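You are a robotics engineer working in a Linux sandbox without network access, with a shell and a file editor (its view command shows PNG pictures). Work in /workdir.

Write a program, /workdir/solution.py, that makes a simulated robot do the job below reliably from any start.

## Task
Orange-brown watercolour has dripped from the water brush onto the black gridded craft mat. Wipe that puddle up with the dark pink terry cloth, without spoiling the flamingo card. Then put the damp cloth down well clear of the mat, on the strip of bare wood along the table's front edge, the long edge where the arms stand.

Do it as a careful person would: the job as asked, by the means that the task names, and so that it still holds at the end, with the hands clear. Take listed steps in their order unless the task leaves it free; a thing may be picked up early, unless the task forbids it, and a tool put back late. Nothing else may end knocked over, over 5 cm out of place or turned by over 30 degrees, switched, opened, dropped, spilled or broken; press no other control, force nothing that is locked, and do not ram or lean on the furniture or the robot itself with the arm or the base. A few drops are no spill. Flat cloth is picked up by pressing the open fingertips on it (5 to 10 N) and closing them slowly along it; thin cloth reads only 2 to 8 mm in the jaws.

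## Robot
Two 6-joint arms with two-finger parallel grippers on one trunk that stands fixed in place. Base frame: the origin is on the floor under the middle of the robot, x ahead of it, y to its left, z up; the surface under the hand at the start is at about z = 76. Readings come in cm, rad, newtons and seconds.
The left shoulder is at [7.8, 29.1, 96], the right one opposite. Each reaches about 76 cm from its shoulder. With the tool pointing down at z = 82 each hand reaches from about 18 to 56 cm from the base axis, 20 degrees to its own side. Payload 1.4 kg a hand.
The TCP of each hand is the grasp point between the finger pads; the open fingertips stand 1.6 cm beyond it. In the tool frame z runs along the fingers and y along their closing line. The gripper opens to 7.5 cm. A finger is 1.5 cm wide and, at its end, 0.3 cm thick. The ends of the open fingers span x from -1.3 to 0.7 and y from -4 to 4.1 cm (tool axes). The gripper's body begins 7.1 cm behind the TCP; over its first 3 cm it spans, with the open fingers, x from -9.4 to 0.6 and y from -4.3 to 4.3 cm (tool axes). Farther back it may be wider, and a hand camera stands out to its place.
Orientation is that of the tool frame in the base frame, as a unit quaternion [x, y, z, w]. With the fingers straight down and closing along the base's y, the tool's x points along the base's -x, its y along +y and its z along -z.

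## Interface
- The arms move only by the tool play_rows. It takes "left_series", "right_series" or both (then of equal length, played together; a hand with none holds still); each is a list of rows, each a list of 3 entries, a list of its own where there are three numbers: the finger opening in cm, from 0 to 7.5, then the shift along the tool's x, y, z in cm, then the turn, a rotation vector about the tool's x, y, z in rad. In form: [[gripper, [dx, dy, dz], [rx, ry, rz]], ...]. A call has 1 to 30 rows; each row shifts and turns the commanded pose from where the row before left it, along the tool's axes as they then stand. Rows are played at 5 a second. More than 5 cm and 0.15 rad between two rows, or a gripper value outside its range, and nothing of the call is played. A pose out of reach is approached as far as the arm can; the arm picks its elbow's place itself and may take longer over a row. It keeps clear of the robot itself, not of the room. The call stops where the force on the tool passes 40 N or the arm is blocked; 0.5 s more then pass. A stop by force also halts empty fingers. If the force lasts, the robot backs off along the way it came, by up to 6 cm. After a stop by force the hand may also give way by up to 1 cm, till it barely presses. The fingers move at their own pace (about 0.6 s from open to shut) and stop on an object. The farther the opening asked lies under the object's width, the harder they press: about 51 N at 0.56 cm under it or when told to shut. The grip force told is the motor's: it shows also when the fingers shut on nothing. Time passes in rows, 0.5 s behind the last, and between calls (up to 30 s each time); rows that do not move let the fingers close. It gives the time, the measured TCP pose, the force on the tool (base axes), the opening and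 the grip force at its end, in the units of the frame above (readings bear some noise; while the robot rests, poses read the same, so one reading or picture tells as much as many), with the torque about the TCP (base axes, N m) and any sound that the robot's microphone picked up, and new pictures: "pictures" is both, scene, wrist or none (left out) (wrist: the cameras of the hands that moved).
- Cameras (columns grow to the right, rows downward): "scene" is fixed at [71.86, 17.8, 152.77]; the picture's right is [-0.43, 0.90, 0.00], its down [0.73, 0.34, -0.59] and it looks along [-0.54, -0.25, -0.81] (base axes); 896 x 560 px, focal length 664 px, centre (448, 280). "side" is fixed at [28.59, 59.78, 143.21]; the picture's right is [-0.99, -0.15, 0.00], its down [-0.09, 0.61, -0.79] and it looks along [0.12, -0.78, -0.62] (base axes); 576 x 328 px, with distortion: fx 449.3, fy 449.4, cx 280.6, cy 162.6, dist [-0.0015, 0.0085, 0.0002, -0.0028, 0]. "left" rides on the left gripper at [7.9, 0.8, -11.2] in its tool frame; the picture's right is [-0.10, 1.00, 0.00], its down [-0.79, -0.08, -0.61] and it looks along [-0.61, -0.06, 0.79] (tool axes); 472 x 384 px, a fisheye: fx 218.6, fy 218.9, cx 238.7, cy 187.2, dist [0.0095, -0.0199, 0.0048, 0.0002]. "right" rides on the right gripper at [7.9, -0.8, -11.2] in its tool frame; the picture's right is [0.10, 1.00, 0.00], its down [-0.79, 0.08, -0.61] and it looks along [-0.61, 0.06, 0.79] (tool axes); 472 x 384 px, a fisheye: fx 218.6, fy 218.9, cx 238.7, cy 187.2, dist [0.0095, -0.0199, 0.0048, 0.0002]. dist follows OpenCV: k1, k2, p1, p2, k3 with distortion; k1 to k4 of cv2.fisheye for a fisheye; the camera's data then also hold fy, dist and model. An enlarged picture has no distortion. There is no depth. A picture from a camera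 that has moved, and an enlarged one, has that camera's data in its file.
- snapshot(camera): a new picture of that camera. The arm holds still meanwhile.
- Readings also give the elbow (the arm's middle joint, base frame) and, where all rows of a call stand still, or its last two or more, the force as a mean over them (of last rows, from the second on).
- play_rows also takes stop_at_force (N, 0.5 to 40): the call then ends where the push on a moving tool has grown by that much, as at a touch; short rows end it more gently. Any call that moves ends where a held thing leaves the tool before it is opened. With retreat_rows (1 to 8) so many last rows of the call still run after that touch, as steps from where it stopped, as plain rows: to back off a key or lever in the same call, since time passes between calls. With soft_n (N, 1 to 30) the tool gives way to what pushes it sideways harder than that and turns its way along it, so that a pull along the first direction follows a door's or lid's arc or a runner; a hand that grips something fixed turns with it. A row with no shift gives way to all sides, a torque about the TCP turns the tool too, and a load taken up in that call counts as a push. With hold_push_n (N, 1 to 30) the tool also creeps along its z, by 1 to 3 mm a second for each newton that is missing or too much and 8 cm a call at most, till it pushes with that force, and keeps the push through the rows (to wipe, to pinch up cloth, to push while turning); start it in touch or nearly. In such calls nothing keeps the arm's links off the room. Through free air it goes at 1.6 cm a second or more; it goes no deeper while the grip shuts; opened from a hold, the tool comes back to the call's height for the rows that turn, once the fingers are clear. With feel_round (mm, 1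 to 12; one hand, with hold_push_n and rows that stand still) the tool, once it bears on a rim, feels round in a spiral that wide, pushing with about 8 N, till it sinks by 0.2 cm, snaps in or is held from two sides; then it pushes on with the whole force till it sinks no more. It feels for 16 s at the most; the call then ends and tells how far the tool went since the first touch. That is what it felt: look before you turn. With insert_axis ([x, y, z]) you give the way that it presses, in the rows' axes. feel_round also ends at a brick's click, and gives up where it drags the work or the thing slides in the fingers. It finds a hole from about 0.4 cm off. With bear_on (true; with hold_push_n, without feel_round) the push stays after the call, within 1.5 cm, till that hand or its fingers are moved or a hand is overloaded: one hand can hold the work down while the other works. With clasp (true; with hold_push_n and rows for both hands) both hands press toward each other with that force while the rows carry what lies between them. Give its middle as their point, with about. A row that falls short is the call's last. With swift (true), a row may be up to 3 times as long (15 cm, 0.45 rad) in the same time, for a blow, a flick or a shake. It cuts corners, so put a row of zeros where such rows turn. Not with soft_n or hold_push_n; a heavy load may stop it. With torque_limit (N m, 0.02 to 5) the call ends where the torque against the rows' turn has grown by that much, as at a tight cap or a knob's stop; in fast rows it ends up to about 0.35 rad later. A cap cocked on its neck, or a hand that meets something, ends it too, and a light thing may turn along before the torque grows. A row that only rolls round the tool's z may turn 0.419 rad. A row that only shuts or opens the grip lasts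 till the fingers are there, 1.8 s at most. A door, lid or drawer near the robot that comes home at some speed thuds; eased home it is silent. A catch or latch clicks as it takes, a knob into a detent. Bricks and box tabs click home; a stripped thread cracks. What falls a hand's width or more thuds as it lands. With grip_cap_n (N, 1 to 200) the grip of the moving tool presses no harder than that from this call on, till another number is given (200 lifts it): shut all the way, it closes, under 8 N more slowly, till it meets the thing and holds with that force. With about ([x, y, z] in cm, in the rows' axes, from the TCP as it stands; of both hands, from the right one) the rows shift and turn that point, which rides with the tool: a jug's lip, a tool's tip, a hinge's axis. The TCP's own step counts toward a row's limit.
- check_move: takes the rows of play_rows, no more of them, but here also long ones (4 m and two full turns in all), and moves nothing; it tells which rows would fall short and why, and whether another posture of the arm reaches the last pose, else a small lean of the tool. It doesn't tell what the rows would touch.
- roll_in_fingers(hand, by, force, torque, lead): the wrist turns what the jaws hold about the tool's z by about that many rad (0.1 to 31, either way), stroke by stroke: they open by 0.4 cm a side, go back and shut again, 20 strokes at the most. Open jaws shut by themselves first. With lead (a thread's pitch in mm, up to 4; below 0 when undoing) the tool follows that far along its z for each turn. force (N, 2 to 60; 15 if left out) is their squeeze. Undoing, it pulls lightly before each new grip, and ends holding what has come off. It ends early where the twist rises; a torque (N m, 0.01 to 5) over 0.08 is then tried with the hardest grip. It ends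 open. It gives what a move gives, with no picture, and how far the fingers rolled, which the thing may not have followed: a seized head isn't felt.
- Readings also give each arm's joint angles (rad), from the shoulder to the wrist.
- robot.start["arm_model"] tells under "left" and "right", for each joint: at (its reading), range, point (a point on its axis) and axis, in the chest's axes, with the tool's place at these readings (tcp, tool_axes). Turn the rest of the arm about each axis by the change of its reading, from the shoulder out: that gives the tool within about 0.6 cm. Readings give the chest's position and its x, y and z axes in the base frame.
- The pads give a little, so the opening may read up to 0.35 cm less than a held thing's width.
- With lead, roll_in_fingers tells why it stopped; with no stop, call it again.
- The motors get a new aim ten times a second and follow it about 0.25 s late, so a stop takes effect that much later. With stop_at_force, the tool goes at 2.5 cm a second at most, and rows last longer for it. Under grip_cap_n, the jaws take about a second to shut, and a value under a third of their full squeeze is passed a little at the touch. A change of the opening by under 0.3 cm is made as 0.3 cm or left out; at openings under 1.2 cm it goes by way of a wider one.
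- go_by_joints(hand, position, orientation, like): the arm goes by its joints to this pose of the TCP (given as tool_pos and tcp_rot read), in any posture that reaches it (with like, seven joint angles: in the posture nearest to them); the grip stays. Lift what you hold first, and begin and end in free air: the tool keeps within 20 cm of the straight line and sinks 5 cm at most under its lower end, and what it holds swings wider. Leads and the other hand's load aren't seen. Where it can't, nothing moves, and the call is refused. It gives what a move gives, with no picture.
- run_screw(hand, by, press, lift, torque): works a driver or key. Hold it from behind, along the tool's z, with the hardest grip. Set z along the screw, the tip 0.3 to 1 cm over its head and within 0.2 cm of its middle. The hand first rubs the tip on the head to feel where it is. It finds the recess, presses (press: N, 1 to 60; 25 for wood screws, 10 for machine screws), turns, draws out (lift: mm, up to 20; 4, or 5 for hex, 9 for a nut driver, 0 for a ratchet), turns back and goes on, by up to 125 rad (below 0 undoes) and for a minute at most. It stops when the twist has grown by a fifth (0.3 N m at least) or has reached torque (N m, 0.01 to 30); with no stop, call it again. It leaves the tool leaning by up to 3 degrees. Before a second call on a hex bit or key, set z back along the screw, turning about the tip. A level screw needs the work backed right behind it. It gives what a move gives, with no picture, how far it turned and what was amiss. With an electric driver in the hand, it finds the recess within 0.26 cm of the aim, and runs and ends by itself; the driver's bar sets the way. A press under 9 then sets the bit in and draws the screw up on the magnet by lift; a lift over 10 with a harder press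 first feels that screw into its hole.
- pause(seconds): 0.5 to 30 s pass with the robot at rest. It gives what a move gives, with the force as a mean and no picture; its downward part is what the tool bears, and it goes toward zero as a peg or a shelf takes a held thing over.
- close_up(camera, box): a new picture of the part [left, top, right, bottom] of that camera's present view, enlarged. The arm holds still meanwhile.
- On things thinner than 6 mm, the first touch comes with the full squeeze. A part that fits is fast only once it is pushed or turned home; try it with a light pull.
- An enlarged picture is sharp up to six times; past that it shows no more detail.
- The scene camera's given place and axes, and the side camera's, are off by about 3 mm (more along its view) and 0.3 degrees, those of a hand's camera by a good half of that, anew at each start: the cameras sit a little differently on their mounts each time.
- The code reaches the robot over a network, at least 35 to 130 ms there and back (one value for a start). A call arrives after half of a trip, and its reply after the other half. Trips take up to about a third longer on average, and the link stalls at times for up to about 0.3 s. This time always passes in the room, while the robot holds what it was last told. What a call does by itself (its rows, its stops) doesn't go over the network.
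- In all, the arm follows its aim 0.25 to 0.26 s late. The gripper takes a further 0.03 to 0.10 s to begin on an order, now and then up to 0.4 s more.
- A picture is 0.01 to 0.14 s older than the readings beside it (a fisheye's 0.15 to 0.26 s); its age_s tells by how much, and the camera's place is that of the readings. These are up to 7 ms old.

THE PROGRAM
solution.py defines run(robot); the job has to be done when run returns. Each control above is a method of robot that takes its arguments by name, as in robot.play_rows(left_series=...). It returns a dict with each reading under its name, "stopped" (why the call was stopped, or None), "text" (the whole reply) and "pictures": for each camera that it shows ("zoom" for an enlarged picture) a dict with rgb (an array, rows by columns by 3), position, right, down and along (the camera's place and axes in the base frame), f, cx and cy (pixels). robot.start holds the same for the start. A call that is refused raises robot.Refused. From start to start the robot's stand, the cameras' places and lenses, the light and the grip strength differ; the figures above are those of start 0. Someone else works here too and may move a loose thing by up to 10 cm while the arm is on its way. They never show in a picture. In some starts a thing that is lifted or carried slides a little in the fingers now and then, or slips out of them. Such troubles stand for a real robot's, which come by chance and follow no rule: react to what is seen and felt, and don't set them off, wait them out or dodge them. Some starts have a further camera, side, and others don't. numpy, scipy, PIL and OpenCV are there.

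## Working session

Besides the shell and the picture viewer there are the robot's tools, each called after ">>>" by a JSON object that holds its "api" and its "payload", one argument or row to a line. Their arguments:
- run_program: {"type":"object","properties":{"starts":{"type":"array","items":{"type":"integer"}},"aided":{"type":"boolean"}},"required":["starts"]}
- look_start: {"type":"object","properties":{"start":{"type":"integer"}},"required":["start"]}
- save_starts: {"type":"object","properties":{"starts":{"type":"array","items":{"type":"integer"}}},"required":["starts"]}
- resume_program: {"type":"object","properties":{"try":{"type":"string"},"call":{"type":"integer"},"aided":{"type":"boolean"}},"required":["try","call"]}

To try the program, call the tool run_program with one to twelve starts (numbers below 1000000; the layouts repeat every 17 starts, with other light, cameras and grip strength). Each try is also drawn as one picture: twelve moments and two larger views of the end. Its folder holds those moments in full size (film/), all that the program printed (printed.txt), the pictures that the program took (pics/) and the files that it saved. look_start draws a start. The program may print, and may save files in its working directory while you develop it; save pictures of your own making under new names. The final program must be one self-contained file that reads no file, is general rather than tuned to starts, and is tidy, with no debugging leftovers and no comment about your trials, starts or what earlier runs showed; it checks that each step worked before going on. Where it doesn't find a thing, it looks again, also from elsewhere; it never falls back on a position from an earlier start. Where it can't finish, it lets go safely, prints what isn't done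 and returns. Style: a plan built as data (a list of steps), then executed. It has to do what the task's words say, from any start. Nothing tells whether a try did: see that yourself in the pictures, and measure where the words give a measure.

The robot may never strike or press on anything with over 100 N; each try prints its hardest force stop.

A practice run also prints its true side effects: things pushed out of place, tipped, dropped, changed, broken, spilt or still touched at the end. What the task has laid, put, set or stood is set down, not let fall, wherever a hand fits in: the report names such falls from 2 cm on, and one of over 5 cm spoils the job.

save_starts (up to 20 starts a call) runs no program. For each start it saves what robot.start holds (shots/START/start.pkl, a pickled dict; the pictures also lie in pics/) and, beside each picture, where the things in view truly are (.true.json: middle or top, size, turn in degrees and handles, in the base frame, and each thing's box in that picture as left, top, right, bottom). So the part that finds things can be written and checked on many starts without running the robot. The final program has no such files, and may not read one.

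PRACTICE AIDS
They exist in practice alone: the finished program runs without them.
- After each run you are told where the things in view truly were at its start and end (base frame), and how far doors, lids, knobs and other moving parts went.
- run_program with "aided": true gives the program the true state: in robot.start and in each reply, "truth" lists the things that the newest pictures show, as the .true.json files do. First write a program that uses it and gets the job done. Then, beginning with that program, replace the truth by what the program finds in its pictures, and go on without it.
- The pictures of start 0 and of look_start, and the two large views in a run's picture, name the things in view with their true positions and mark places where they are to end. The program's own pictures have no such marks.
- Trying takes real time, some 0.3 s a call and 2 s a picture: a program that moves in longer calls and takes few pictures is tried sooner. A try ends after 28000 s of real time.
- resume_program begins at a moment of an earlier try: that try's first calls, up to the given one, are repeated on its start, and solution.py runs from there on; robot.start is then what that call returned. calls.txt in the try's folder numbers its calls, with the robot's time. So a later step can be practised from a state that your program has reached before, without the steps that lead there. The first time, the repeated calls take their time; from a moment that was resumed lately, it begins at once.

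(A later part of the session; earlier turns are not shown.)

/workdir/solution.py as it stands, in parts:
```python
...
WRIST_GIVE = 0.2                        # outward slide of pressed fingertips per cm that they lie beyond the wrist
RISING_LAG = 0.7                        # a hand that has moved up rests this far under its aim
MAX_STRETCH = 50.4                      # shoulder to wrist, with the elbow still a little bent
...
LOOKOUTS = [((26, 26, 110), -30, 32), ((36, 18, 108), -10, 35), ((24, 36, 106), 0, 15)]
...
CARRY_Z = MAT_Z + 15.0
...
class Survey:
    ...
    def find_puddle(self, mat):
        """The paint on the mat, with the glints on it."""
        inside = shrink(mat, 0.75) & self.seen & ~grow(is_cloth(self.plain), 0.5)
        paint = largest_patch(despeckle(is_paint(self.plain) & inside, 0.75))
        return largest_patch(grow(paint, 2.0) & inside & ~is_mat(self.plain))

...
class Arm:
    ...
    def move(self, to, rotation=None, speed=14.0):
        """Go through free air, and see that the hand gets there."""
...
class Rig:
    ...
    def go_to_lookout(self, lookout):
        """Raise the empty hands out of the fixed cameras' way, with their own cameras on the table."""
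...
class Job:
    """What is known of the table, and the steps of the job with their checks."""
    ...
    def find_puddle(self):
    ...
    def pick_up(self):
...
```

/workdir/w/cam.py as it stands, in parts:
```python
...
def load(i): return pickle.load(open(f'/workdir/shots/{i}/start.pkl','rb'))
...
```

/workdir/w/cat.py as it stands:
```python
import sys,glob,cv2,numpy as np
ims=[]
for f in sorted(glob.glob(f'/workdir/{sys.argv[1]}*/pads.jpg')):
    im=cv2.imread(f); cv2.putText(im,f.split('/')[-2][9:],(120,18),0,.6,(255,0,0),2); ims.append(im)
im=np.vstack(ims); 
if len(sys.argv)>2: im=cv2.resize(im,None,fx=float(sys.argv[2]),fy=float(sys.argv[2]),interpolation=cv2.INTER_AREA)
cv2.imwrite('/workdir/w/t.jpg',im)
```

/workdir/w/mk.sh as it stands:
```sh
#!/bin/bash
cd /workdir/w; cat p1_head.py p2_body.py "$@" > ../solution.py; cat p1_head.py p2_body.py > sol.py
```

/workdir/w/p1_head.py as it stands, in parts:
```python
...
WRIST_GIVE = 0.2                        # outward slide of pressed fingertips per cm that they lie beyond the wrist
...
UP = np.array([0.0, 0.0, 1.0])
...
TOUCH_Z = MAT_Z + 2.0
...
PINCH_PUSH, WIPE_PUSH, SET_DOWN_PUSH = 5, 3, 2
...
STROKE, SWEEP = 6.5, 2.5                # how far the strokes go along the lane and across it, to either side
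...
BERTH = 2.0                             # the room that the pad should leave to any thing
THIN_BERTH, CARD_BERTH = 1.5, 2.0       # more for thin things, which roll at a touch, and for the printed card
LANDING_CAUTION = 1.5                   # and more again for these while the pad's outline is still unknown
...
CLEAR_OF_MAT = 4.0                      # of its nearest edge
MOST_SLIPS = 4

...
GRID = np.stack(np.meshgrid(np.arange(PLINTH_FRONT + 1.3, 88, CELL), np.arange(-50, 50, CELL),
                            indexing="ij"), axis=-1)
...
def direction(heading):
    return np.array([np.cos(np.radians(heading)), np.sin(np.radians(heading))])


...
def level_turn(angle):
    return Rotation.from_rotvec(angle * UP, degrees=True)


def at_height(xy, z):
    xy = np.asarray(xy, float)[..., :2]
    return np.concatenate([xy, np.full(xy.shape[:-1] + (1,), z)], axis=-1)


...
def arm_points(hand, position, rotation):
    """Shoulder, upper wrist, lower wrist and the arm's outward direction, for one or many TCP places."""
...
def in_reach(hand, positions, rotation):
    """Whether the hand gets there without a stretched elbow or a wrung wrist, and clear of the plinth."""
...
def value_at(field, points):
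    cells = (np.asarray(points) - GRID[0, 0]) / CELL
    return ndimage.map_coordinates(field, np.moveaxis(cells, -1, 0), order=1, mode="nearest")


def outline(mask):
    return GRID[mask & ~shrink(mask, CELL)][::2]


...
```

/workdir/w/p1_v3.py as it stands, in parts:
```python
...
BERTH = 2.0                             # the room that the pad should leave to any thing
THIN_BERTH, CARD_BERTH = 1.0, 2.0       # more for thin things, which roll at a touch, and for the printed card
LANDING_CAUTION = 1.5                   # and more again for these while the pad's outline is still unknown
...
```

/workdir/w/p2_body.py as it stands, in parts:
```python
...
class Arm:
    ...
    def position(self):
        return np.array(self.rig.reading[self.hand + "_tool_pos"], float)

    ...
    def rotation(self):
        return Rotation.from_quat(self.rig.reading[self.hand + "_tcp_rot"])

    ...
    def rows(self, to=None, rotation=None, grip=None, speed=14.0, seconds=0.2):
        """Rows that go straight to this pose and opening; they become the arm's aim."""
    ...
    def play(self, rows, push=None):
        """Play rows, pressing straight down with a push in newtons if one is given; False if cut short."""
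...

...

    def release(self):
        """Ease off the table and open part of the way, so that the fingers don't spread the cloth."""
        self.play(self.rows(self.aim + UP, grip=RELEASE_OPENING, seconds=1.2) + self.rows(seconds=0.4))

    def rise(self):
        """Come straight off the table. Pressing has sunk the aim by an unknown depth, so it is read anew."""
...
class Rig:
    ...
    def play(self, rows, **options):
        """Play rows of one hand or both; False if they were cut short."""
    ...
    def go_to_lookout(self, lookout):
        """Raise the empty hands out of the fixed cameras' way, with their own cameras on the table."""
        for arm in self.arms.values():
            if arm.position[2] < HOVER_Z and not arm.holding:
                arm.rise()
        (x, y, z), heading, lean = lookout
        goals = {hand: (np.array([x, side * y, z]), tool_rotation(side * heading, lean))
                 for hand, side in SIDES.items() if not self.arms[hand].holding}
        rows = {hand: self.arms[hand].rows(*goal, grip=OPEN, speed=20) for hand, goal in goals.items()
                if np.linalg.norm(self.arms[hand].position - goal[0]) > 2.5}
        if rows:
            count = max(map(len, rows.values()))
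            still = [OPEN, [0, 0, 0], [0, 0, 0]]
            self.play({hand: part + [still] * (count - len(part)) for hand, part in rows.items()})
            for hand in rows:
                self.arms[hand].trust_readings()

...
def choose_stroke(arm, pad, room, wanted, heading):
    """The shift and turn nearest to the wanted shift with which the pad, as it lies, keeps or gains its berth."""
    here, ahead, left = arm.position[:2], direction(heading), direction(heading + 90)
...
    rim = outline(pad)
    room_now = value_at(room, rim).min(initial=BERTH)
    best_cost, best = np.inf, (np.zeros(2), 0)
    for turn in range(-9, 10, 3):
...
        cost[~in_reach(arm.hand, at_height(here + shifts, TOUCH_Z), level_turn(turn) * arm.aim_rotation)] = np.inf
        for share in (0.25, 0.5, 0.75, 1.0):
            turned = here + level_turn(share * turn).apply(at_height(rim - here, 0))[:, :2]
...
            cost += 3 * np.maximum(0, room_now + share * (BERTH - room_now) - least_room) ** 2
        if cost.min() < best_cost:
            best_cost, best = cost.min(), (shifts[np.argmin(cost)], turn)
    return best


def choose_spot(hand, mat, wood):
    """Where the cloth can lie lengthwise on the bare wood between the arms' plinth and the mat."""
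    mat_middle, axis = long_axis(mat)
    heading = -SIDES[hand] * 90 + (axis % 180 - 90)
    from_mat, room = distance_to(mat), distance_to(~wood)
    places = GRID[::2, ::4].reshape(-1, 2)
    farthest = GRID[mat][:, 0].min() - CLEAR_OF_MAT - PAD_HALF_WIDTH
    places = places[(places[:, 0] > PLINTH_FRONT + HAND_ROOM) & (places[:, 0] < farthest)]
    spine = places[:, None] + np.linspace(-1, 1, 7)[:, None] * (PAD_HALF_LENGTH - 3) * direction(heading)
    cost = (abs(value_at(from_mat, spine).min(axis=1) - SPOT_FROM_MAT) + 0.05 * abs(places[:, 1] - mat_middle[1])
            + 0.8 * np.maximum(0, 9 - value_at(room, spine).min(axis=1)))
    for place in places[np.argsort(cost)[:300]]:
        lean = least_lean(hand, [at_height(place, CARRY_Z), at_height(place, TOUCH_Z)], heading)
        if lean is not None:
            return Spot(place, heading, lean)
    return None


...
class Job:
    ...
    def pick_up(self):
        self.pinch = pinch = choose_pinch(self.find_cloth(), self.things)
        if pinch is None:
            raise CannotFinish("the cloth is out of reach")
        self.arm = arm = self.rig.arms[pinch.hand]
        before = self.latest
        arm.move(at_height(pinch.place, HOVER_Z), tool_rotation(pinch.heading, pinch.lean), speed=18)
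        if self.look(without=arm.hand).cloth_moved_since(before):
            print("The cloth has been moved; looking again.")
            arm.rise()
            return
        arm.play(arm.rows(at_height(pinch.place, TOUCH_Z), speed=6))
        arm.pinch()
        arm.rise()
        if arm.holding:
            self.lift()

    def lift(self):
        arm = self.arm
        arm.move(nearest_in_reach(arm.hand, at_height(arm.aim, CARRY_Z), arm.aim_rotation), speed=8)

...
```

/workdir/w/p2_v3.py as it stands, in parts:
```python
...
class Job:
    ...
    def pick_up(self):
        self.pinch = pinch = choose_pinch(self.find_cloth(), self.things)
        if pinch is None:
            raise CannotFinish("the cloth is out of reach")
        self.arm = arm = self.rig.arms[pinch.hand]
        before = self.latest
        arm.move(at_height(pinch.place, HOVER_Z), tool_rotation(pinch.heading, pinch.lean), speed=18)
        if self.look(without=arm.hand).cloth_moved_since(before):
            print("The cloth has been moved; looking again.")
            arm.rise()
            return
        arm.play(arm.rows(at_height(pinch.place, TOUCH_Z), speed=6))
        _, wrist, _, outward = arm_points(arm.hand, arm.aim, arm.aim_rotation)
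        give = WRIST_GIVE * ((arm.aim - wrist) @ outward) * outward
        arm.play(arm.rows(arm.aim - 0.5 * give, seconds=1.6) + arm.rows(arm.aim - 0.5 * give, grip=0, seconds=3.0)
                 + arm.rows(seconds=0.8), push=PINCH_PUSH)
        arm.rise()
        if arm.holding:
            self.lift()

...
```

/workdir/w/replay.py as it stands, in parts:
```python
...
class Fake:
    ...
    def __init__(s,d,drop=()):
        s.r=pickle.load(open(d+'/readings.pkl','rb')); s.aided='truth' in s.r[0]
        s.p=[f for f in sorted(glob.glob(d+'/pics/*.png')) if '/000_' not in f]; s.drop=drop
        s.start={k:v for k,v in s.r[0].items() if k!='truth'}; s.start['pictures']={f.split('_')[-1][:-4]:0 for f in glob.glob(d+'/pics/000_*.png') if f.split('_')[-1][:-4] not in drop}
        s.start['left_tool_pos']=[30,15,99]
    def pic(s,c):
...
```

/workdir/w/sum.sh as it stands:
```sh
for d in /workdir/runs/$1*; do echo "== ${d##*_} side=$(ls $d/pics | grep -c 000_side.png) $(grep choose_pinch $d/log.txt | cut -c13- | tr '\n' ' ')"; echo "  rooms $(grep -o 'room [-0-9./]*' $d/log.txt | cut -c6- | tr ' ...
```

```bash
cd /workdir/w; cat > ed.py <<'EOF'
def rep(f,a,b):
    s=open(f).read(); assert s.count(a)==1,(a,s.count(a)); open(f,'w').write(s.replace(a,b))
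H,B='p1_head.py','p2_body.py'
EOF
python3 - <<'EOF'
from ed import *
rep(H,'''FULL_FOLD = 0.55                        # a thinner pinch has only the top layer of a folded cloth
''','')
rep(H,'MOST_SLIPS, MOST_THIN_PINCHES = 4, 1','MOST_SLIPS = 4')
rep(B,'''        self.thin_pinches = 0
''','')
s=open(B).read()
a=s.index("        _, wrist, _, outward = arm_points(arm.hand, arm.aim, arm.aim_rotation)"); b=s.index("        arm.rise()\n        if arm.holding:\n            self.lift()")
rep(B,s[a:b],"        arm.pinch()\n")
rep(B,'''    def release(self):
''','''    def pinch(self):
        """Press the open fingertips on, level them, as the wrist gives under the push, and close them slowly."""
        _, wrist, _, outward = arm_points(self.hand, self.aim, self.aim_rotation)
        give = WRIST_GIVE * ((self.aim - wrist) @ outward) * outward
        self.play(self.rows(self.aim - give / 2, seconds=2.0), push=PINCH_PUSH)
        closing = self.rotation.apply([0, 1, 0])
        level = Rotation.from_rotvec(closing[2] * np.cross(UP, closing)) * self.aim_rotation
        self.play(self.rows(rotation=level, seconds=0.8) + self.rows(self.aim - give / 2, grip=0, seconds=3.0)
                  + self.rows(seconds=0.8), push=PINCH_PUSH)

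    def release(self):
''')
s=open(B).read()
a=s.index("    here, ahead, left = arm.position[:2], direction(heading), direction(heading + 90)"); b=s.index("def choose_spot")
rep(B,s[a:b],'''    here, ahead, left = arm.position[:2], direction(heading), direction(heading + 90)
    shifts = np.array([share * (wanted @ ahead) * ahead + aside * left
                       for share in np.linspace(0.5, 1, 6) for aside in np.arange(-4, 4.1, 0.25)])
    detour = 2 * abs((shifts - wanted) @ ahead) + abs((shifts - wanted) @ left)
    room = np.min([value_at(room, GRID + lag * ahead) for lag in (-STROKE_LAG, 0, STROKE_LAG)], axis=0)
    rim = outline(pad)
    room_now = value_at(room, rim).min(initial=BERTH)
    best_cost, best = np.inf, (np.zeros(2), 0)
    for turn in range(-9, 10, 3):
        cost = detour + 0.2 * abs(turn)
        cost[~in_reach(arm.hand, at_height(here + shifts, TOUCH_Z), level_turn(turn) * arm.aim_rotation)] = np.inf
        for share in (0.25, 0.5, 0.75, 1.0):
            turned = here + level_turn(share * turn).apply(at_height(rim - here, 0))[:, :2]
            least_room = value_at(room, turned + share * shifts[:, None]).min(axis=1)
            cost += 3 * np.maximum(0, room_now + share * (BERTH - room_now) - least_room) ** 2
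        if cost.min() < best_cost:
            best_cost, best = cost.min(), (shifts[np.argmin(cost)], turn)
    return best


''')
rep(H,'''BERTH = 2.0  ''','''STROKE_LAG = 2.0                        # how far the pad may be behind or ahead of its aim in a stroke
BERTH = 2.0  ''')
rep(H,'THIN_BERTH, CARD_BERTH = 1.0, 2.0','THIN_BERTH, CARD_BERTH = 1.5, 2.0')
EOF
./mk.sh dbg.py; python3 -c "import ast;ast.parse(open('/workdir/solution.py').read())"; grep -n "def pick_up" -A18 p2_body.py
```

```text
306:    def pick_up(self):
307-        self.pinch = pinch = choose_pinch(self.find_cloth(), self.things)
308-        if pinch is None:
309-            raise CannotFinish("the cloth is out of reach")
310-        self.arm = arm = self.rig.arms[pinch.hand]
311-        before = self.latest
312-        arm.move(at_height(pinch.place, HOVER_Z), tool_rotation(pinch.heading, pinch.lean), speed=18)
313-        if self.look(without=arm.hand).cloth_moved_since(before):
314-            print("The cloth has been moved; looking again.")
315-            arm.rise()
316-            return
317-        arm.play(arm.rows(at_height(pinch.place, TOUCH_Z), speed=6))
318-        arm.pinch()
319-        arm.rise()
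320-        if arm.holding:
321-            self.lift()
322-
323-    def lift(self):
324-        arm = self.arm
```

>>> {"api": "run_program", "payload": {
  "starts": [40,28,38,33,34,31],
  "aided": true
}}

```text
start 40: the program ran to its end; ended at 72 s after 75 calls; force stops 0; side effects: none; picture: runs/012_start40/film.png
truly, at the start (base frame, cm): terry cloth middle [54.4, -1.8, 77.2], its own corners [[55.6, 7.7, 76.8], [52.9, -6.9, 76.8], [53.1, -15.2, 77.2], [50.5, 5.9, 78.1]], 52% lying open; table front strip top [22.5, 8.0, 76.0], turned -90.0 degrees; water brush middle [41.4, 13.1, 77.2], turned 147.0 degrees; brush head middle [47.0, 17.2, 77.2], turned 151.0 degrees; pen cap middle [44.6, 25.0, 77.1], turned -103.0 degrees; pen cap middle [45.6, 26.1, 77.1], turned 74.0 degrees; blank white card middle [41.7, -11.6, 76.5], its own corners [[37.5, -17.2, 76.5], [45.7, -17.3, 76.5], [45.9, -6.0, 76.5], [37.7, -5.9, 76.5]], 100% lying open; pen cap middle [43.6, 29.6, 77.1], turned -105.0 degrees; pen cap middle [46.0, 27.5, 77.1], turned -95.0 degrees; flamingo card middle [51.9, 15.2, 76.5], its own corners [[45.7, 18.5, 76.5], [46.8, 10.4, 76.5], [58.0, 11.9, 76.5], [56.9, 20.0, 76.5]], 100% lying open; melon brush pen middle [49.9, 23.6, 77.0], turned -103.0 degrees; pen cap middle [45.3, 30.4, 77.1], turned 72.0 degrees; rosehip brush pen middle [51.0, 24.7, 77.0], turned 74.0 degrees; harbour brush pen middle [48.9, 28.0, 77.0], turned -105.0 degrees; foxglove brush pen middle [51.3, 26.0, 77.0], turned -95.0 degrees; glass craft mat middle [55.0, 7.9, 76.2], turned -90.0 degrees
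truly, at the end (base frame, cm): terry cloth middle [25.3, 9.9, 78.2], its own corners [[21.3, 17.8, 76.4], [24.7, 7.4, 76.2], [19.7, 6.5, 76.3], [24.3, 17.9, 77.5]], 28% lying open; table front strip top [22.5, 8.0, 76.0], turned -90.0 degrees; sponge middle [43.0, -27.5, 77.6]; pen cap middle [43.6, 29.6, 77.1], turned -105.0 degrees; pen cap middle [44.6, 25.0, 77.1], turned -103.0 degrees; pen cap middle [45.6, 26.1, 77.1], turned 74.0 degrees; water brush middle [41.4, 13.1, 77.2], turned 147.0 degrees; pen cap middle [45.3, 30.4, 77.1], turned 72.0 degrees; pen cap middle [46.0, 27.5, 77.1], turned -95.0 degrees; blank white card middle [41.7, -11.6, 76.5], its own corners [[37.5, -17.2, 76.5], [45.7, -17.3, 76.5], [45.9, -6.0, 76.5], [37.7, -5.9, 76.5]], 100% lying open; brush head middle [47.0, 17.2, 77.2], turned 151.0 degrees; harbour brush pen middle [48.9, 28.0, 77.0], turned -105.0 degrees; melon brush pen middle [49.9, 23.6, 77.0], turned -103.0 degrees; lagoon brush pen middle [50.6, 28.8, 77.0], turned 72.0 degrees; rosehip brush pen middle [51.0, 24.7, 77.0], turned 74.0 degrees; foxglove brush pen middle [51.3, 26.0, 77.0], turned -95.0 degrees
Done.

start 28: the program ran to its end; ended at 73 s after 76 calls; force stops 0; side effects: none; picture: runs/012_start28/film.png
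truly, at the start (base frame, cm): terry cloth middle [59.4, -1.8, 77.2], its own corners [[60.6, 7.7, 76.8], [57.9, -6.9, 76.8], [58.1, -15.2, 77.2], [55.5, 5.9, 78.1]], 52% lying open; table front strip top [27.5, 8.0, 76.0], turned -90.0 degrees; blank white card middle [46.7, -11.6, 76.5], its own corners [[42.5, -17.2, 76.5], [50.7, -17.3, 76.5], [50.9, -6.0, 76.5], [42.7, -5.9, 76.5]], 100% lying open; sponge middle [48.0, -27.5, 77.6]; water brush middle [46.4, 13.1, 77.2], turned 147.0 degrees; brush head middle [52.0, 17.2, 77.2], turned 151.0 degrees; pen cap middle [49.6, 25.0, 77.1], turned -103.0 degrees; ink mixing dish middle [60.5, -23.5, 77.3], turned -90.0 degrees; pen cap middle [50.6, 26.1, 77.1], turned 74.0 degrees; pen cap middle [48.6, 29.6, 77.1], turned -105.0 degrees; pen cap middle [51.0, 27.5, 77.1], turned -95.0 degrees; pen cap middle [50.3, 30.4, 77.1], turned 72.0 degrees; melon brush pen middle [54.9, 23.6, 77.0], turned -103.0 degrees; flamingo card middle [56.9, 15.2, 76.5], its own corners [[50.7, 18.5, 76.5], [51.8, 10.3, 76.5], [63.0, 11.9, 76.5], [61.9, 20.0, 76.5]], 100% lying open; harbour brush pen middle [53.9, 28.0, 77.0], turned -105.0 degrees; rosehip brush pen middle [56.0, 24.7, 77.0], turned 74.0 degrees
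truly, at the end (base frame, cm): terry cloth middle [25.2, 6.4, 78.2], its own corners [[23.2, 11.7, 76.3], [22.7, 4.4, 76.3], [22.0, -2.1, 76.6], [21.8, 7.7, 76.9]], 27% lying open; table front strip top [27.5, 8.0, 76.0], turned -90.0 degrees; sponge middle [48.0, -27.5, 77.6]; pen cap middle [48.6, 29.6, 77.1], turned -105.0 degrees; pen cap middle [49.6, 25.0, 77.1], turned -103.0 degrees; water brush middle [46.4, 13.1, 77.2], turned 147.0 degrees; pen cap middle [50.6, 26.1, 77.1], turned 74.0 degrees; pen cap middle [50.3, 30.4, 77.1], turned 72.0 degrees; pen cap middle [51.0, 27.5, 77.1], turned -95.0 degrees; blank white card middle [46.7, -11.6, 76.5], its own corners [[42.5, -17.2, 76.5], [50.7, -17.3, 76.5], [50.9, -6.0, 76.5], [42.7, -5.9, 76.5]], 100% lying open; brush head middle [52.0, 17.2, 77.2], turned 151.0 degrees; harbour brush pen middle [53.9, 28.0, 77.0], turned -105.0 degrees; blue card middle [48.5, 43.5, 76.0], its own corners [[42.6, 47.2, 76.0], [43.1, 39.0, 76.0], [54.4, 39.8, 76.0], [53.9, 48.0, 76.0]], 100% lying open; melon brush pen middle [54.9, 23.6, 77.0], turned -103.0 degrees; lagoon brush pen middle [55.6, 28.7, 77.0], turned 72.0 degrees
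Done.

start 38: the program ran to its end; ended at 91 s after 75 calls; force stops 0; side effects: none; picture: runs/012_start38/film.png
truly, at the start (base frame, cm): terry cloth middle [54.4, -6.8, 77.2], its own corners [[55.6, 2.7, 76.8], [52.9, -11.9, 76.8], [53.1, -20.2, 77.2], [50.4, 0.9, 78.1]], 52% lying open; table front strip top [22.5, 3.0, 76.0], turned -90.0 degrees; blank white card middle [41.7, -16.6, 76.5], its own corners [[37.5, -22.2, 76.5], [45.7, -22.3, 76.5], [45.9, -11.0, 76.5], [37.7, -10.9, 76.5]], 100% lying open; sponge middle [43.0, -32.5, 77.6]; water brush middle [41.4, 8.1, 77.2], turned 147.0 degrees; ink mixing dish middle [55.5, -28.5, 77.3], turned -90.0 degrees; brush head middle [47.0, 12.2, 77.2], turned 151.0 degrees; pen cap middle [43.6, 24.6, 77.1], turned -105.0 degrees; melon brush pen middle [49.9, 18.6, 77.0], turned -103.0 degrees; flamingo card middle [51.9, 10.2, 76.5], its own corners [[45.7, 13.5, 76.5], [46.8, 5.4, 76.5], [58.0, 6.9, 76.5], [56.9, 15.0, 76.5]], 100% lying open; harbour brush pen middle [48.9, 23.0, 77.0], turned -105.0 degrees; rosehip brush pen middle [50.9, 19.7, 77.0], turned 74.0 degrees; foxglove brush pen middle [51.3, 21.0, 77.0], turned -95.0 degrees; lagoon brush pen middle [50.6, 23.8, 77.0], turned 72.0 degrees; glass craft mat middle [55.0, 2.9, 76.2], turned -90.0 degrees; blue card middle [43.5, 38.5, 76.0], its own corners [[37.6, 42.2, 76.0], [38.1, 34.0, 76.0], [49.4, 34.8, 76.0], [48.9, 43.0, 76.0]], 100% lying open
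truly, at the end (base frame, cm): terry cloth middle [25.1, 5.0, 77.9], its own corners [[23.3, 11.1, 76.3], [23.5, 2.2, 76.2], [20.0, 0.0, 76.4], [22.1, 11.6, 78.1]], 29% lying open; table front strip top [22.5, 3.0, 76.0], turned -90.0 degrees; sponge middle [43.0, -32.5, 77.6]; pen cap middle [45.3, 25.4, 77.1], turned 72.0 degrees; pen cap middle [44.6, 20.0, 77.1], turned -103.0 degrees; blank white card middle [41.7, -16.6, 76.5], its own corners [[37.5, -22.2, 76.5], [45.7, -22.3, 76.5], [45.9, -11.0, 76.5], [37.7, -10.9, 76.5]], 100% lying open; blue card middle [43.5, 38.5, 76.0], its own corners [[37.6, 42.2, 76.0], [38.1, 34.0, 76.0], [49.4, 34.8, 76.0], [48.9, 43.0, 76.0]], 100% lying open; water brush middle [41.4, 8.1, 77.2], turned 147.0 degrees; harbour brush pen middle [48.9, 23.0, 77.0], turned -105.0 degrees; brush head middle [47.0, 12.2, 77.2], turned 151.0 degrees; lagoon brush pen middle [50.6, 23.8, 77.0], turned 72.0 degrees; melon brush pen middle [49.9, 18.6, 77.0], turned -103.0 degrees; rosehip brush pen middle [50.9, 19.7, 77.0], turned 74.0 degrees; foxglove brush pen middle [51.3, 21.0, 77.0], turned -95.0 degrees; ink mixing dish middle [55.5, -28.5, 77.3], turned -90.0 degrees; gift box lid middle [43.5, 53.0, 78.8], turned -94.0 degrees
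truly, parts that move: heat tool switch slides from 0 (shut) to 8 (open) mm: 0 at the start, 0 to 0 on the way, 0 at the end
Done.

start 33: the program ran to its end; ended at 82 s after 78 calls; force stops 0; side effects: none; picture: runs/012_start33/film.png
truly, at the start (base frame, cm): terry cloth middle [59.4, -1.8, 77.2], its own corners [[60.6, 7.7, 76.8], [57.9, -6.9, 76.8], [58.1, -15.2, 77.2], [55.5, 5.9, 78.1]], 52% lying open; table front strip top [27.5, 8.0, 76.0], turned -90.0 degrees; blank white card middle [46.7, -11.6, 76.5], its own corners [[42.5, -17.2, 76.5], [50.7, -17.3, 76.5], [50.9, -6.0, 76.5], [42.7, -5.9, 76.5]], 100% lying open; sponge middle [48.0, -27.5, 77.6]; water brush middle [46.4, 13.1, 77.2], turned 147.0 degrees; pen cap middle [49.6, 25.0, 77.1], turned -103.0 degrees; brush head middle [52.0, 17.2, 77.2], turned 151.0 degrees; pen cap middle [48.6, 29.6, 77.1], turned -105.0 degrees; pen cap middle [50.6, 26.1, 77.1], turned 74.0 degrees; pen cap middle [51.0, 27.5, 77.1], turned -95.0 degrees; pen cap middle [50.3, 30.4, 77.1], turned 72.0 degrees; melon brush pen middle [54.9, 23.6, 77.0], turned -103.0 degrees; ink mixing dish middle [60.5, -23.5, 77.3], turned -90.0 degrees; harbour brush pen middle [53.9, 28.0, 77.0], turned -105.0 degrees; flamingo card middle [56.9, 15.2, 76.5], its own corners [[50.7, 18.5, 76.5], [51.8, 10.3, 76.5], [63.0, 11.9, 76.5], [61.9, 20.0, 76.5]], 100% lying open; rosehip brush pen middle [56.0, 24.7, 77.0], turned 74.0 degrees
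truly, at the end (base frame, cm): terry cloth middle [27.1, 8.4, 78.3], its own corners [[24.3, 13.0, 76.3], [23.3, 6.3, 76.3], [26.0, 0.7, 76.5], [24.4, 8.1, 77.5]], 25% lying open; table front strip top [27.5, 8.0, 76.0], turned -90.0 degrees; sponge middle [48.0, -27.5, 77.6]; pen cap middle [48.6, 29.6, 77.1], turned -105.0 degrees; pen cap middle [49.6, 25.0, 77.1], turned -103.0 degrees; water brush middle [46.4, 13.1, 77.2], turned 147.0 degrees; pen cap middle [50.6, 26.1, 77.1], turned 74.0 degrees; pen cap middle [50.3, 30.4, 77.1], turned 72.0 degrees; pen cap middle [51.0, 27.5, 77.1], turned -95.0 degrees; blank white card middle [46.7, -11.6, 76.5], its own corners [[42.5, -17.2, 76.5], [50.7, -17.3, 76.5], [50.9, -6.0, 76.5], [42.7, -5.9, 76.5]], 100% lying open; brush head middle [52.0, 17.2, 77.2], turned 151.0 degrees; harbour brush pen middle [53.9, 28.0, 77.0], turned -105.0 degrees; blue card middle [48.5, 43.5, 76.0], its own corners [[42.6, 47.2, 76.0], [43.1, 39.0, 76.0], [54.4, 39.8, 76.0], [53.9, 48.0, 76.0]], 100% lying open; melon brush pen middle [54.9, 23.6, 77.0], turned -103.0 degrees; lagoon brush pen middle [55.6, 28.7, 77.0], turned 72.0 degrees; rosehip brush pen middle [56.0, 24.7, 77.0], turned 74.0 degrees
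truly, parts that move: heat tool switch slides from 0 (shut) to 8 (open) mm: 0 at the start, 0 to 0 on the way, 0 at the end
Done.

start 34: the program ran to its end; ended at 81 s after 75 calls; force stops 0; side effects: none; picture: runs/012_start34/film.png
truly, at the start (base frame, cm): terry cloth middle [54.4, -1.8, 77.2], its own corners [[55.6, 7.7, 76.8], [52.9, -6.9, 76.8], [53.1, -15.2, 77.2], [50.5, 5.9, 78.1]], 52% lying open; table front strip top [22.5, 8.0, 76.0], turned -90.0 degrees; water brush middle [41.4, 13.1, 77.2], turned 147.0 degrees; blank white card middle [41.7, -11.6, 76.5], its own corners [[37.5, -17.2, 76.5], [45.7, -17.3, 76.5], [45.9, -6.0, 76.5], [37.7, -5.9, 76.5]], 100% lying open; brush head middle [47.0, 17.2, 77.2], turned 151.0 degrees; pen cap middle [44.6, 25.0, 77.1], turned -103.0 degrees; sponge middle [43.0, -27.5, 77.6]; pen cap middle [45.6, 26.1, 77.1], turned 74.0 degrees; pen cap middle [46.0, 27.5, 77.1], turned -95.0 degrees; flamingo card middle [51.9, 15.2, 76.5], its own corners [[45.7, 18.5, 76.5], [46.8, 10.4, 76.5], [58.0, 11.9, 76.5], [56.9, 20.0, 76.5]], 100% lying open; melon brush pen middle [49.9, 23.6, 77.0], turned -103.0 degrees; harbour brush pen middle [48.9, 28.0, 77.0], turned -105.0 degrees; rosehip brush pen middle [51.0, 24.7, 77.0], turned 74.0 degrees; glass craft mat middle [55.0, 7.9, 76.2], turned -90.0 degrees; foxglove brush pen middle [51.3, 26.0, 77.0], turned -95.0 degrees; lagoon brush pen middle [50.6, 28.8, 77.0], turned 72.0 degrees
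truly, at the end (base frame, cm): terry cloth middle [23.4, 7.7, 77.6], its own corners [[23.2, 15.3, 76.3], [22.7, 6.2, 76.3], [19.4, -2.4, 76.6], [18.8, 12.8, 78.6]], 33% lying open; table front strip top [22.5, 8.0, 76.0], turned -90.0 degrees; sponge middle [43.0, -27.5, 77.6]; water brush middle [41.4, 13.1, 77.2], turned 147.0 degrees; blank white card middle [41.7, -11.6, 76.5], its own corners [[37.5, -17.2, 76.5], [45.7, -17.3, 76.5], [45.9, -6.0, 76.5], [37.7, -5.9, 76.5]], 100% lying open; brush head middle [47.0, 17.2, 77.2], turned 151.0 degrees; harbour brush pen middle [48.9, 28.0, 77.0], turned -105.0 degrees; melon brush pen middle [49.9, 23.6, 77.0], turned -103.0 degrees; lagoon brush pen middle [50.6, 28.8, 77.0], turned 72.0 degrees; blue card middle [43.5, 43.5, 76.0], its own corners [[37.6, 47.2, 76.0], [38.1, 39.0, 76.0], [49.4, 39.8, 76.0], [48.9, 48.0, 76.0]], 100% lying open; rosehip brush pen middle [51.0, 24.7, 77.0], turned 74.0 degrees; foxglove brush pen middle [51.3, 26.0, 77.0], turned -95.0 degrees; flamingo card middle [51.9, 15.2, 76.5], its own corners [[45.7, 18.5, 76.5], [46.8, 10.4, 76.5], [58.0, 11.9, 76.5], [56.9, 20.0, 76.5]], 100% lying open; ink mixing dish middle [55.5, -23.5, 77.3], turned -90.0 degrees
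Done.

start 31: the program ran to its end; ended at 125 s after 120 calls; force stops 0; side effects: none; picture: runs/012_start31/film.png
truly, at the start (base frame, cm): terry cloth middle [59.4, -1.8, 77.2], its own corners [[60.6, 7.7, 76.8], [57.9, -6.9, 76.8], [58.1, -15.2, 77.2], [55.5, 5.9, 78.1]], 52% lying open; table front strip top [27.5, 8.0, 76.0], turned -90.0 degrees; blank white card middle [46.7, -11.6, 76.5], its own corners [[42.5, -17.2, 76.5], [50.7, -17.3, 76.5], [50.9, -6.0, 76.5], [42.7, -5.9, 76.5]], 100% lying open; sponge middle [48.0, -27.5, 77.6]; water brush middle [46.4, 13.1, 77.2], turned 147.0 degrees; ink mixing dish middle [60.5, -23.5, 77.3], turned -90.0 degrees; brush head middle [52.0, 17.2, 77.2], turned 151.0 degrees; pen cap middle [49.6, 25.0, 77.1], turned -103.0 degrees; pen cap middle [50.6, 26.1, 77.1], turned 74.0 degrees; pen cap middle [48.6, 29.6, 77.1], turned -105.0 degrees; pen cap middle [51.0, 27.5, 77.1], turned -95.0 degrees; pen cap middle [50.3, 30.4, 77.1], turned 72.0 degrees; flamingo card middle [56.9, 15.2, 76.5], its own corners [[50.7, 18.5, 76.5], [51.8, 10.3, 76.5], [63.0, 11.9, 76.5], [61.9, 20.0, 76.5]], 100% lying open; melon brush pen middle [54.9, 23.6, 77.0], turned -103.0 degrees; harbour brush pen middle [53.9, 28.0, 77.0], turned -105.0 degrees; rosehip brush pen middle [56.0, 24.7, 77.0], turned 74.0 degrees
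truly, at the end (base frame, cm): terry cloth middle [26.5, 5.4, 78.3], its own corners [[24.8, 8.5, 76.3], [27.3, -3.5, 76.3], [33.9, 4.2, 76.3], [24.4, 4.0, 77.5]], 28% lying open; table front strip top [27.5, 8.0, 76.0], turned -90.0 degrees; sponge middle [48.0, -27.5, 77.6]; pen cap middle [48.6, 29.6, 77.1], turned -105.0 degrees; pen cap middle [49.6, 25.0, 77.1], turned -103.0 degrees; water brush middle [46.4, 13.1, 77.2], turned 147.0 degrees; pen cap middle [50.6, 26.1, 77.1], turned 74.0 degrees; pen cap middle [50.3, 30.4, 77.1], turned 72.0 degrees; pen cap middle [51.0, 27.5, 77.1], turned -95.0 degrees; blank white card middle [46.7, -11.6, 76.5], its own corners [[42.5, -17.2, 76.5], [50.7, -17.3, 76.5], [50.9, -6.0, 76.5], [42.7, -5.9, 76.5]], 100% lying open; brush head middle [52.0, 17.2, 77.2], turned 151.0 degrees; harbour brush pen middle [53.9, 28.0, 77.0], turned -105.0 degrees; blue card middle [48.5, 43.5, 76.0], its own corners [[42.6, 47.2, 76.0], [43.1, 39.0, 76.0], [54.4, 39.8, 76.0], [53.9, 48.0, 76.0]], 100% lying open; melon brush pen middle [54.9, 23.6, 77.0], turned -103.0 degrees; lagoon brush pen middle [55.6, 28.7, 77.0], turned 72.0 degrees; rosehip brush pen middle [56.0, 24.7, 77.0], turned 74.0 degrees
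Done.
```

```bash
cd /workdir/w; bash sum.sh 012 | grep -v "n=10" | cut -c1-250; python3 tilt.py 012 | grep -v "op 7" | cut -c1-30,55-; python3 cat.py runs/012_start 0.75
```

```text
== start28 side=1  ['right', array([59.5, -2. ]), 60, 36, np.float64(12.43119847735128)] 
  rooms 4.2/1.9/4.9 1.8/0.9/5.1 -0.3/4.0/3.9 0.5/1.8/5.7 0.2/2.6/4.5 1.0/1.8/5.2 -0.2/1.9/4.5 0.9/2.3/4.8 
  stain max 0.007 [0.0, 0.0, 0.0, 0.0, 0.0] seen 186.6875
  17.8 r n=23 push=5 pos=[60.99, -0.35, 78.47] F=[2.6, 0.6, 7.7] op=0.86 gf=35.8  
== start31 side=1  ['right', array([60. , -1.5]), 50, 36, np.float64(15.0)] 
  rooms -0.3/2.8/5.5 1.0/2.1/5.2 0.8/2.1/2.7 1.8/1.8/5.0 1.0/1.9/2.4 1.2/2.8/5.0 -0.3/3.6/3.9 1.2/3.4/4.0 -1.9/3.8/5.8 1.0/2.0/4.8 0.8/3.6/3.2 1.2/2.3/3.5 0.5/3.7/3.3 1.5/2.2/3.5 2.1/2.1/2.4 1.8/2.0/4.0 
  stain max 0.022 [4.8, 1.1, 0.0, 0.0, 0.0] seen 193.1875
  stain max 0.006 [0.0, 0.0, 0.0, 0.0, 0.0] seen 193.1875
  26.5 r n=23 push=5 pos=[62.04, -0.04, 79.11] F=[3.9, 1.5, 8.9] op=0.82 gf=45.3  
== start33 side=1  ['right', array([60., -2.]), 55, 36, np.float64(13.876338757538825)] 
  rooms -0.2/2.0/3.2 1.5/2.4/3.2 1.0/4.6/3.6 2.0/2.0/2.8 1.2/4.4/3.1 1.5/2.5/3.0 1.2/4.5/3.1 1.5/2.2/3.5 
  stain max 0.014 [4.8, 0.0, 0.0, 0.0, 0.0] seen 134.0625
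  stain max 0.011 [2.0, 0.0, 0.0, 0.0, 0.0] seen 187.625
  23.8 r n=23 push=5 pos=[61.8, -0.69, 78.49] F=[3.2, 1.2, 8.3] op=0.86 gf=30.5  
== start34 side=1  ['right', array([54., -2.]), 80, 28, np.float64(1.712614465489139)] 
  rooms 2.7/3.8/4.1 1.9/2.3/3.1 1.5/2.9/2.8 1.5/3.7/3.8 0.5/3.7/4.0 1.1/3.5/4.0 0.8/3.5/3.7 1.0/2.8/3.7 
  stain max 0.016 [3.2, 0.0, 0.0, 0.0, 0.0] seen 182.375
  28.5 r n=23 push=5 pos=[54.61, -0.55, 78.79] F=[0.0, -1.0, 8.2] op=0.82 gf=37.8  
== start38 side=1  ['right', array([54., -7.]), 85, 24, np.float64(-0.20614245394727249)] 
  rooms 1.4/2.6/3.5 0.8/1.5/2.5 1.0/4.3/3.8 1.8/2.1/2.4 1.2/3.5/2.8 -0.2/3.0/4.1 1.0/4.0/3.2 1.5/2.1/2.4 
  stain max 0.007 [0.0, 0.0, 0.0, 0.0, 0.0] seen 191.1875
  32.4 r n=23 push=5 pos=[54.74, -5.99, 78.4] F=[2.0, 0.0, 8.5] op=0.79 gf=26.6  
== start40 side=1  ['right', array([54.5, -2.5]), 85, 32, np.float64(0.035727401318887075)] 
  rooms 3.9/3.2/2.5 2.5/3.2/2.3 1.2/4.8/3.5 1.2/4.0/3.9 1.5/5.1/3.3 1.2/4.1/3.6 1.0/5.2/3.6 1.5/3.8/3.6 
  stain max 0.008 [0.0, 0.0, 0.0, 0.0, 0.0] seen 188.4375
  19.4 r n=23 push=5 pos=[55.39, -0.94, 78.07] F=[2.9, 0.5, 7.6] op=0.58 gf=52.9  
012_start28 [60.0, 36.0] leveryaw [-7.9  3.   1.2] tilt -2.3 op 0.86 off [ 1.5  1.6 -0. ] drag [1.2 0.7]
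012_start31 [50.0, 36.0] leveryaw [-10.5   2.3   0.8] tilt -2.3 op 0.82 off [2.  1.5 0.6] drag [2.1 0.8]
012_start33 [55.0, 36.0] leveryaw [-9.1  2.8  1. ] tilt -2.3 op 0.86 off [ 1.8  1.3 -0. ] drag [2.  0.8]
012_start34 [80.0, 28.0] leveryaw [-4.1  3.1  0.8] tilt -1.5 op 0.82 off [0.6 1.4 0.3] drag [0.6 1. ]
012_start38 [85.0, 24.0] leveryaw [-3.1  2.   0.1] tilt -1.8 op 0.79 off [ 0.7  1.  -0.1] drag [1.3 0.7]
012_start40 [85.0, 32.0] leveryaw [-4.6  3.5  1.1] tilt -2.3 op 0.58 off [ 0.9  1.6 -0.4] drag [2.  0.8]
```

View /workdir/w/t.jpg

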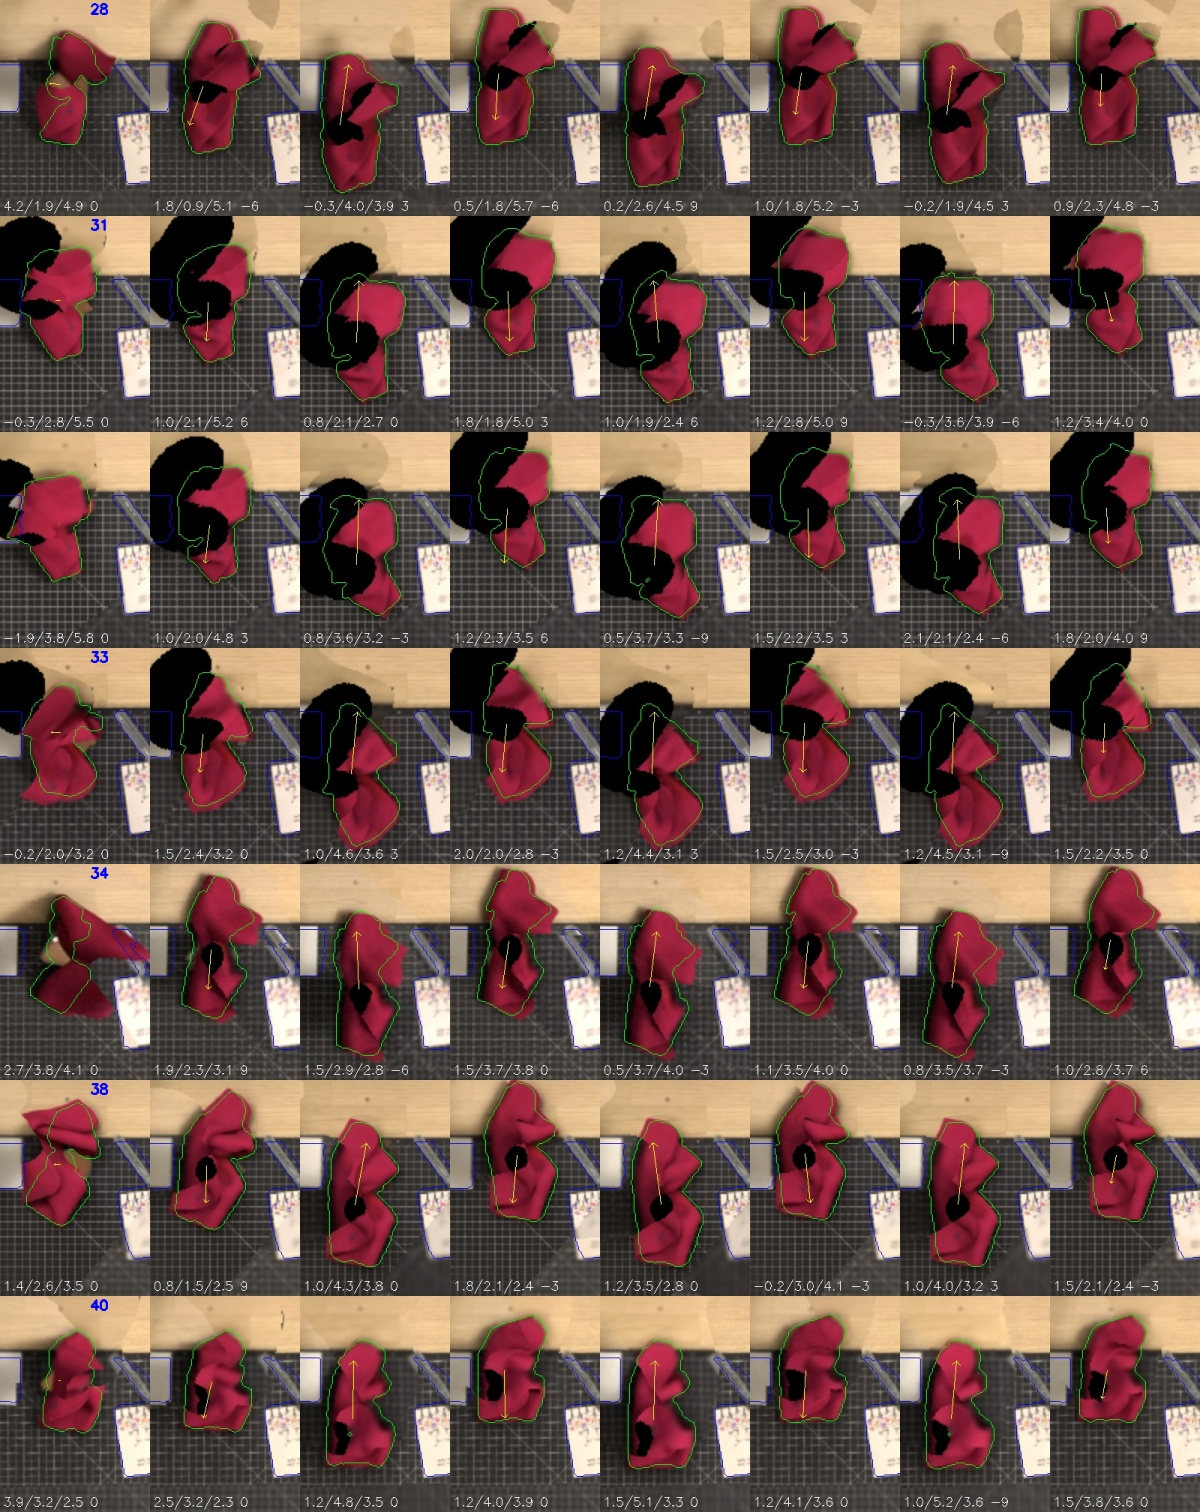

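```bash
cd /workdir/w; python3 - <<'EOF'
from ed import *
import pickle
rep(B,"Rotation.from_rotvec(closing[2] * np.cross(UP, closing))","Rotation.from_rotvec(TILT_GROWTH * closing[2] * np.cross(UP, closing))")
rep(H,"RISING_LAG = 0.7 ","TILT_GROWTH = 1.8                       # the pressed jaws' tilt grows by this factor while they close\nRISING_LAG = 0.7 ")
faults={0:'drop_before',1:'drop_stroke',2:'drop_before',4:'drop_after',5:'noside',6:'noside drop_lift',8:'drop_stroke noside',7:'displace'}
keys={tuple(round(v,1) for v in pickle.load(open(f'../shots/{n}/start.pkl','rb'))['left_tool_pos']):f for n,f in faults.items()}
open('f2.py','w').write('_F = %r\n'%keys+'''
_run2 = run
def run(robot):
    p = np.array(robot.start['left_tool_pos']); f = _F[min(_F, key=lambda k: np.linalg.norm(p - k))]; print('fault', f)
    if 'noside' in f: robot.start['pictures'].pop('side', None)
    def once(cls, name, nth=1):
        g = getattr(cls, name); n = [0]
        def h(self, *a):
            n[0] += 1
            if n[0] == nth:
                z = [0, 0, 0]; arm = self.arm
                if name == 'stroke':
                    arm.play(arm.rows(seconds=.2) + arm.rows(arm.aim + UP, grip=4, seconds=1) + arm.rows(arm.aim + 9 * UP) + arm.rows(grip=0, seconds=.4) + arm.rows(seconds=.6))
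                if name == 'lower_onto': arm.move((arm.aim + 2 * at_height(a[0].start, CARRY_Z)) / 3, a[0].rotation)
                arm.play([[0, z, z], [3, z, z], [3, z, z], [3, z, z], [3, z, z], [0, z, z], [0, z, z], [0, z, z]])
            return g(self, *a)
        setattr(cls, name, h)
    if 'drop_before' in f: once(Job, 'lower_onto')
    if 'drop_stroke' in f: once(Job, 'stroke', 2)
    if 'drop_after' in f: once(Job, 'carry_to_wood')
    if 'drop_lift' in f: once(Job, 'lift')
    if 'displace' in f:
        j = Job(robot); j.find_puddle(); lift = Job.lift; Job.lift = lambda s: None; j.pick_up(); Job.lift = lift
        j.arm.move(j.arm.aim + [7, -6, -1], level_turn(-35) * j.arm.aim_rotation, speed=5); j.arm.play(j.arm.rows(at_height(j.arm.aim, TOUCH_Z), speed=7)); j.arm.release(); j.arm.rise(); j.rig.go_to_lookout(LOOKOUTS[0])
        robot.start.update({k: v for k, v in j.rig.reading.items() if k != 'pictures'})
    _run2(robot)
''')
EOF
./mk.sh dbg.py f2.py; python3 -c "import ast;ast.parse(open('/workdir/solution.py').read())"
```

```text
(no output)
```

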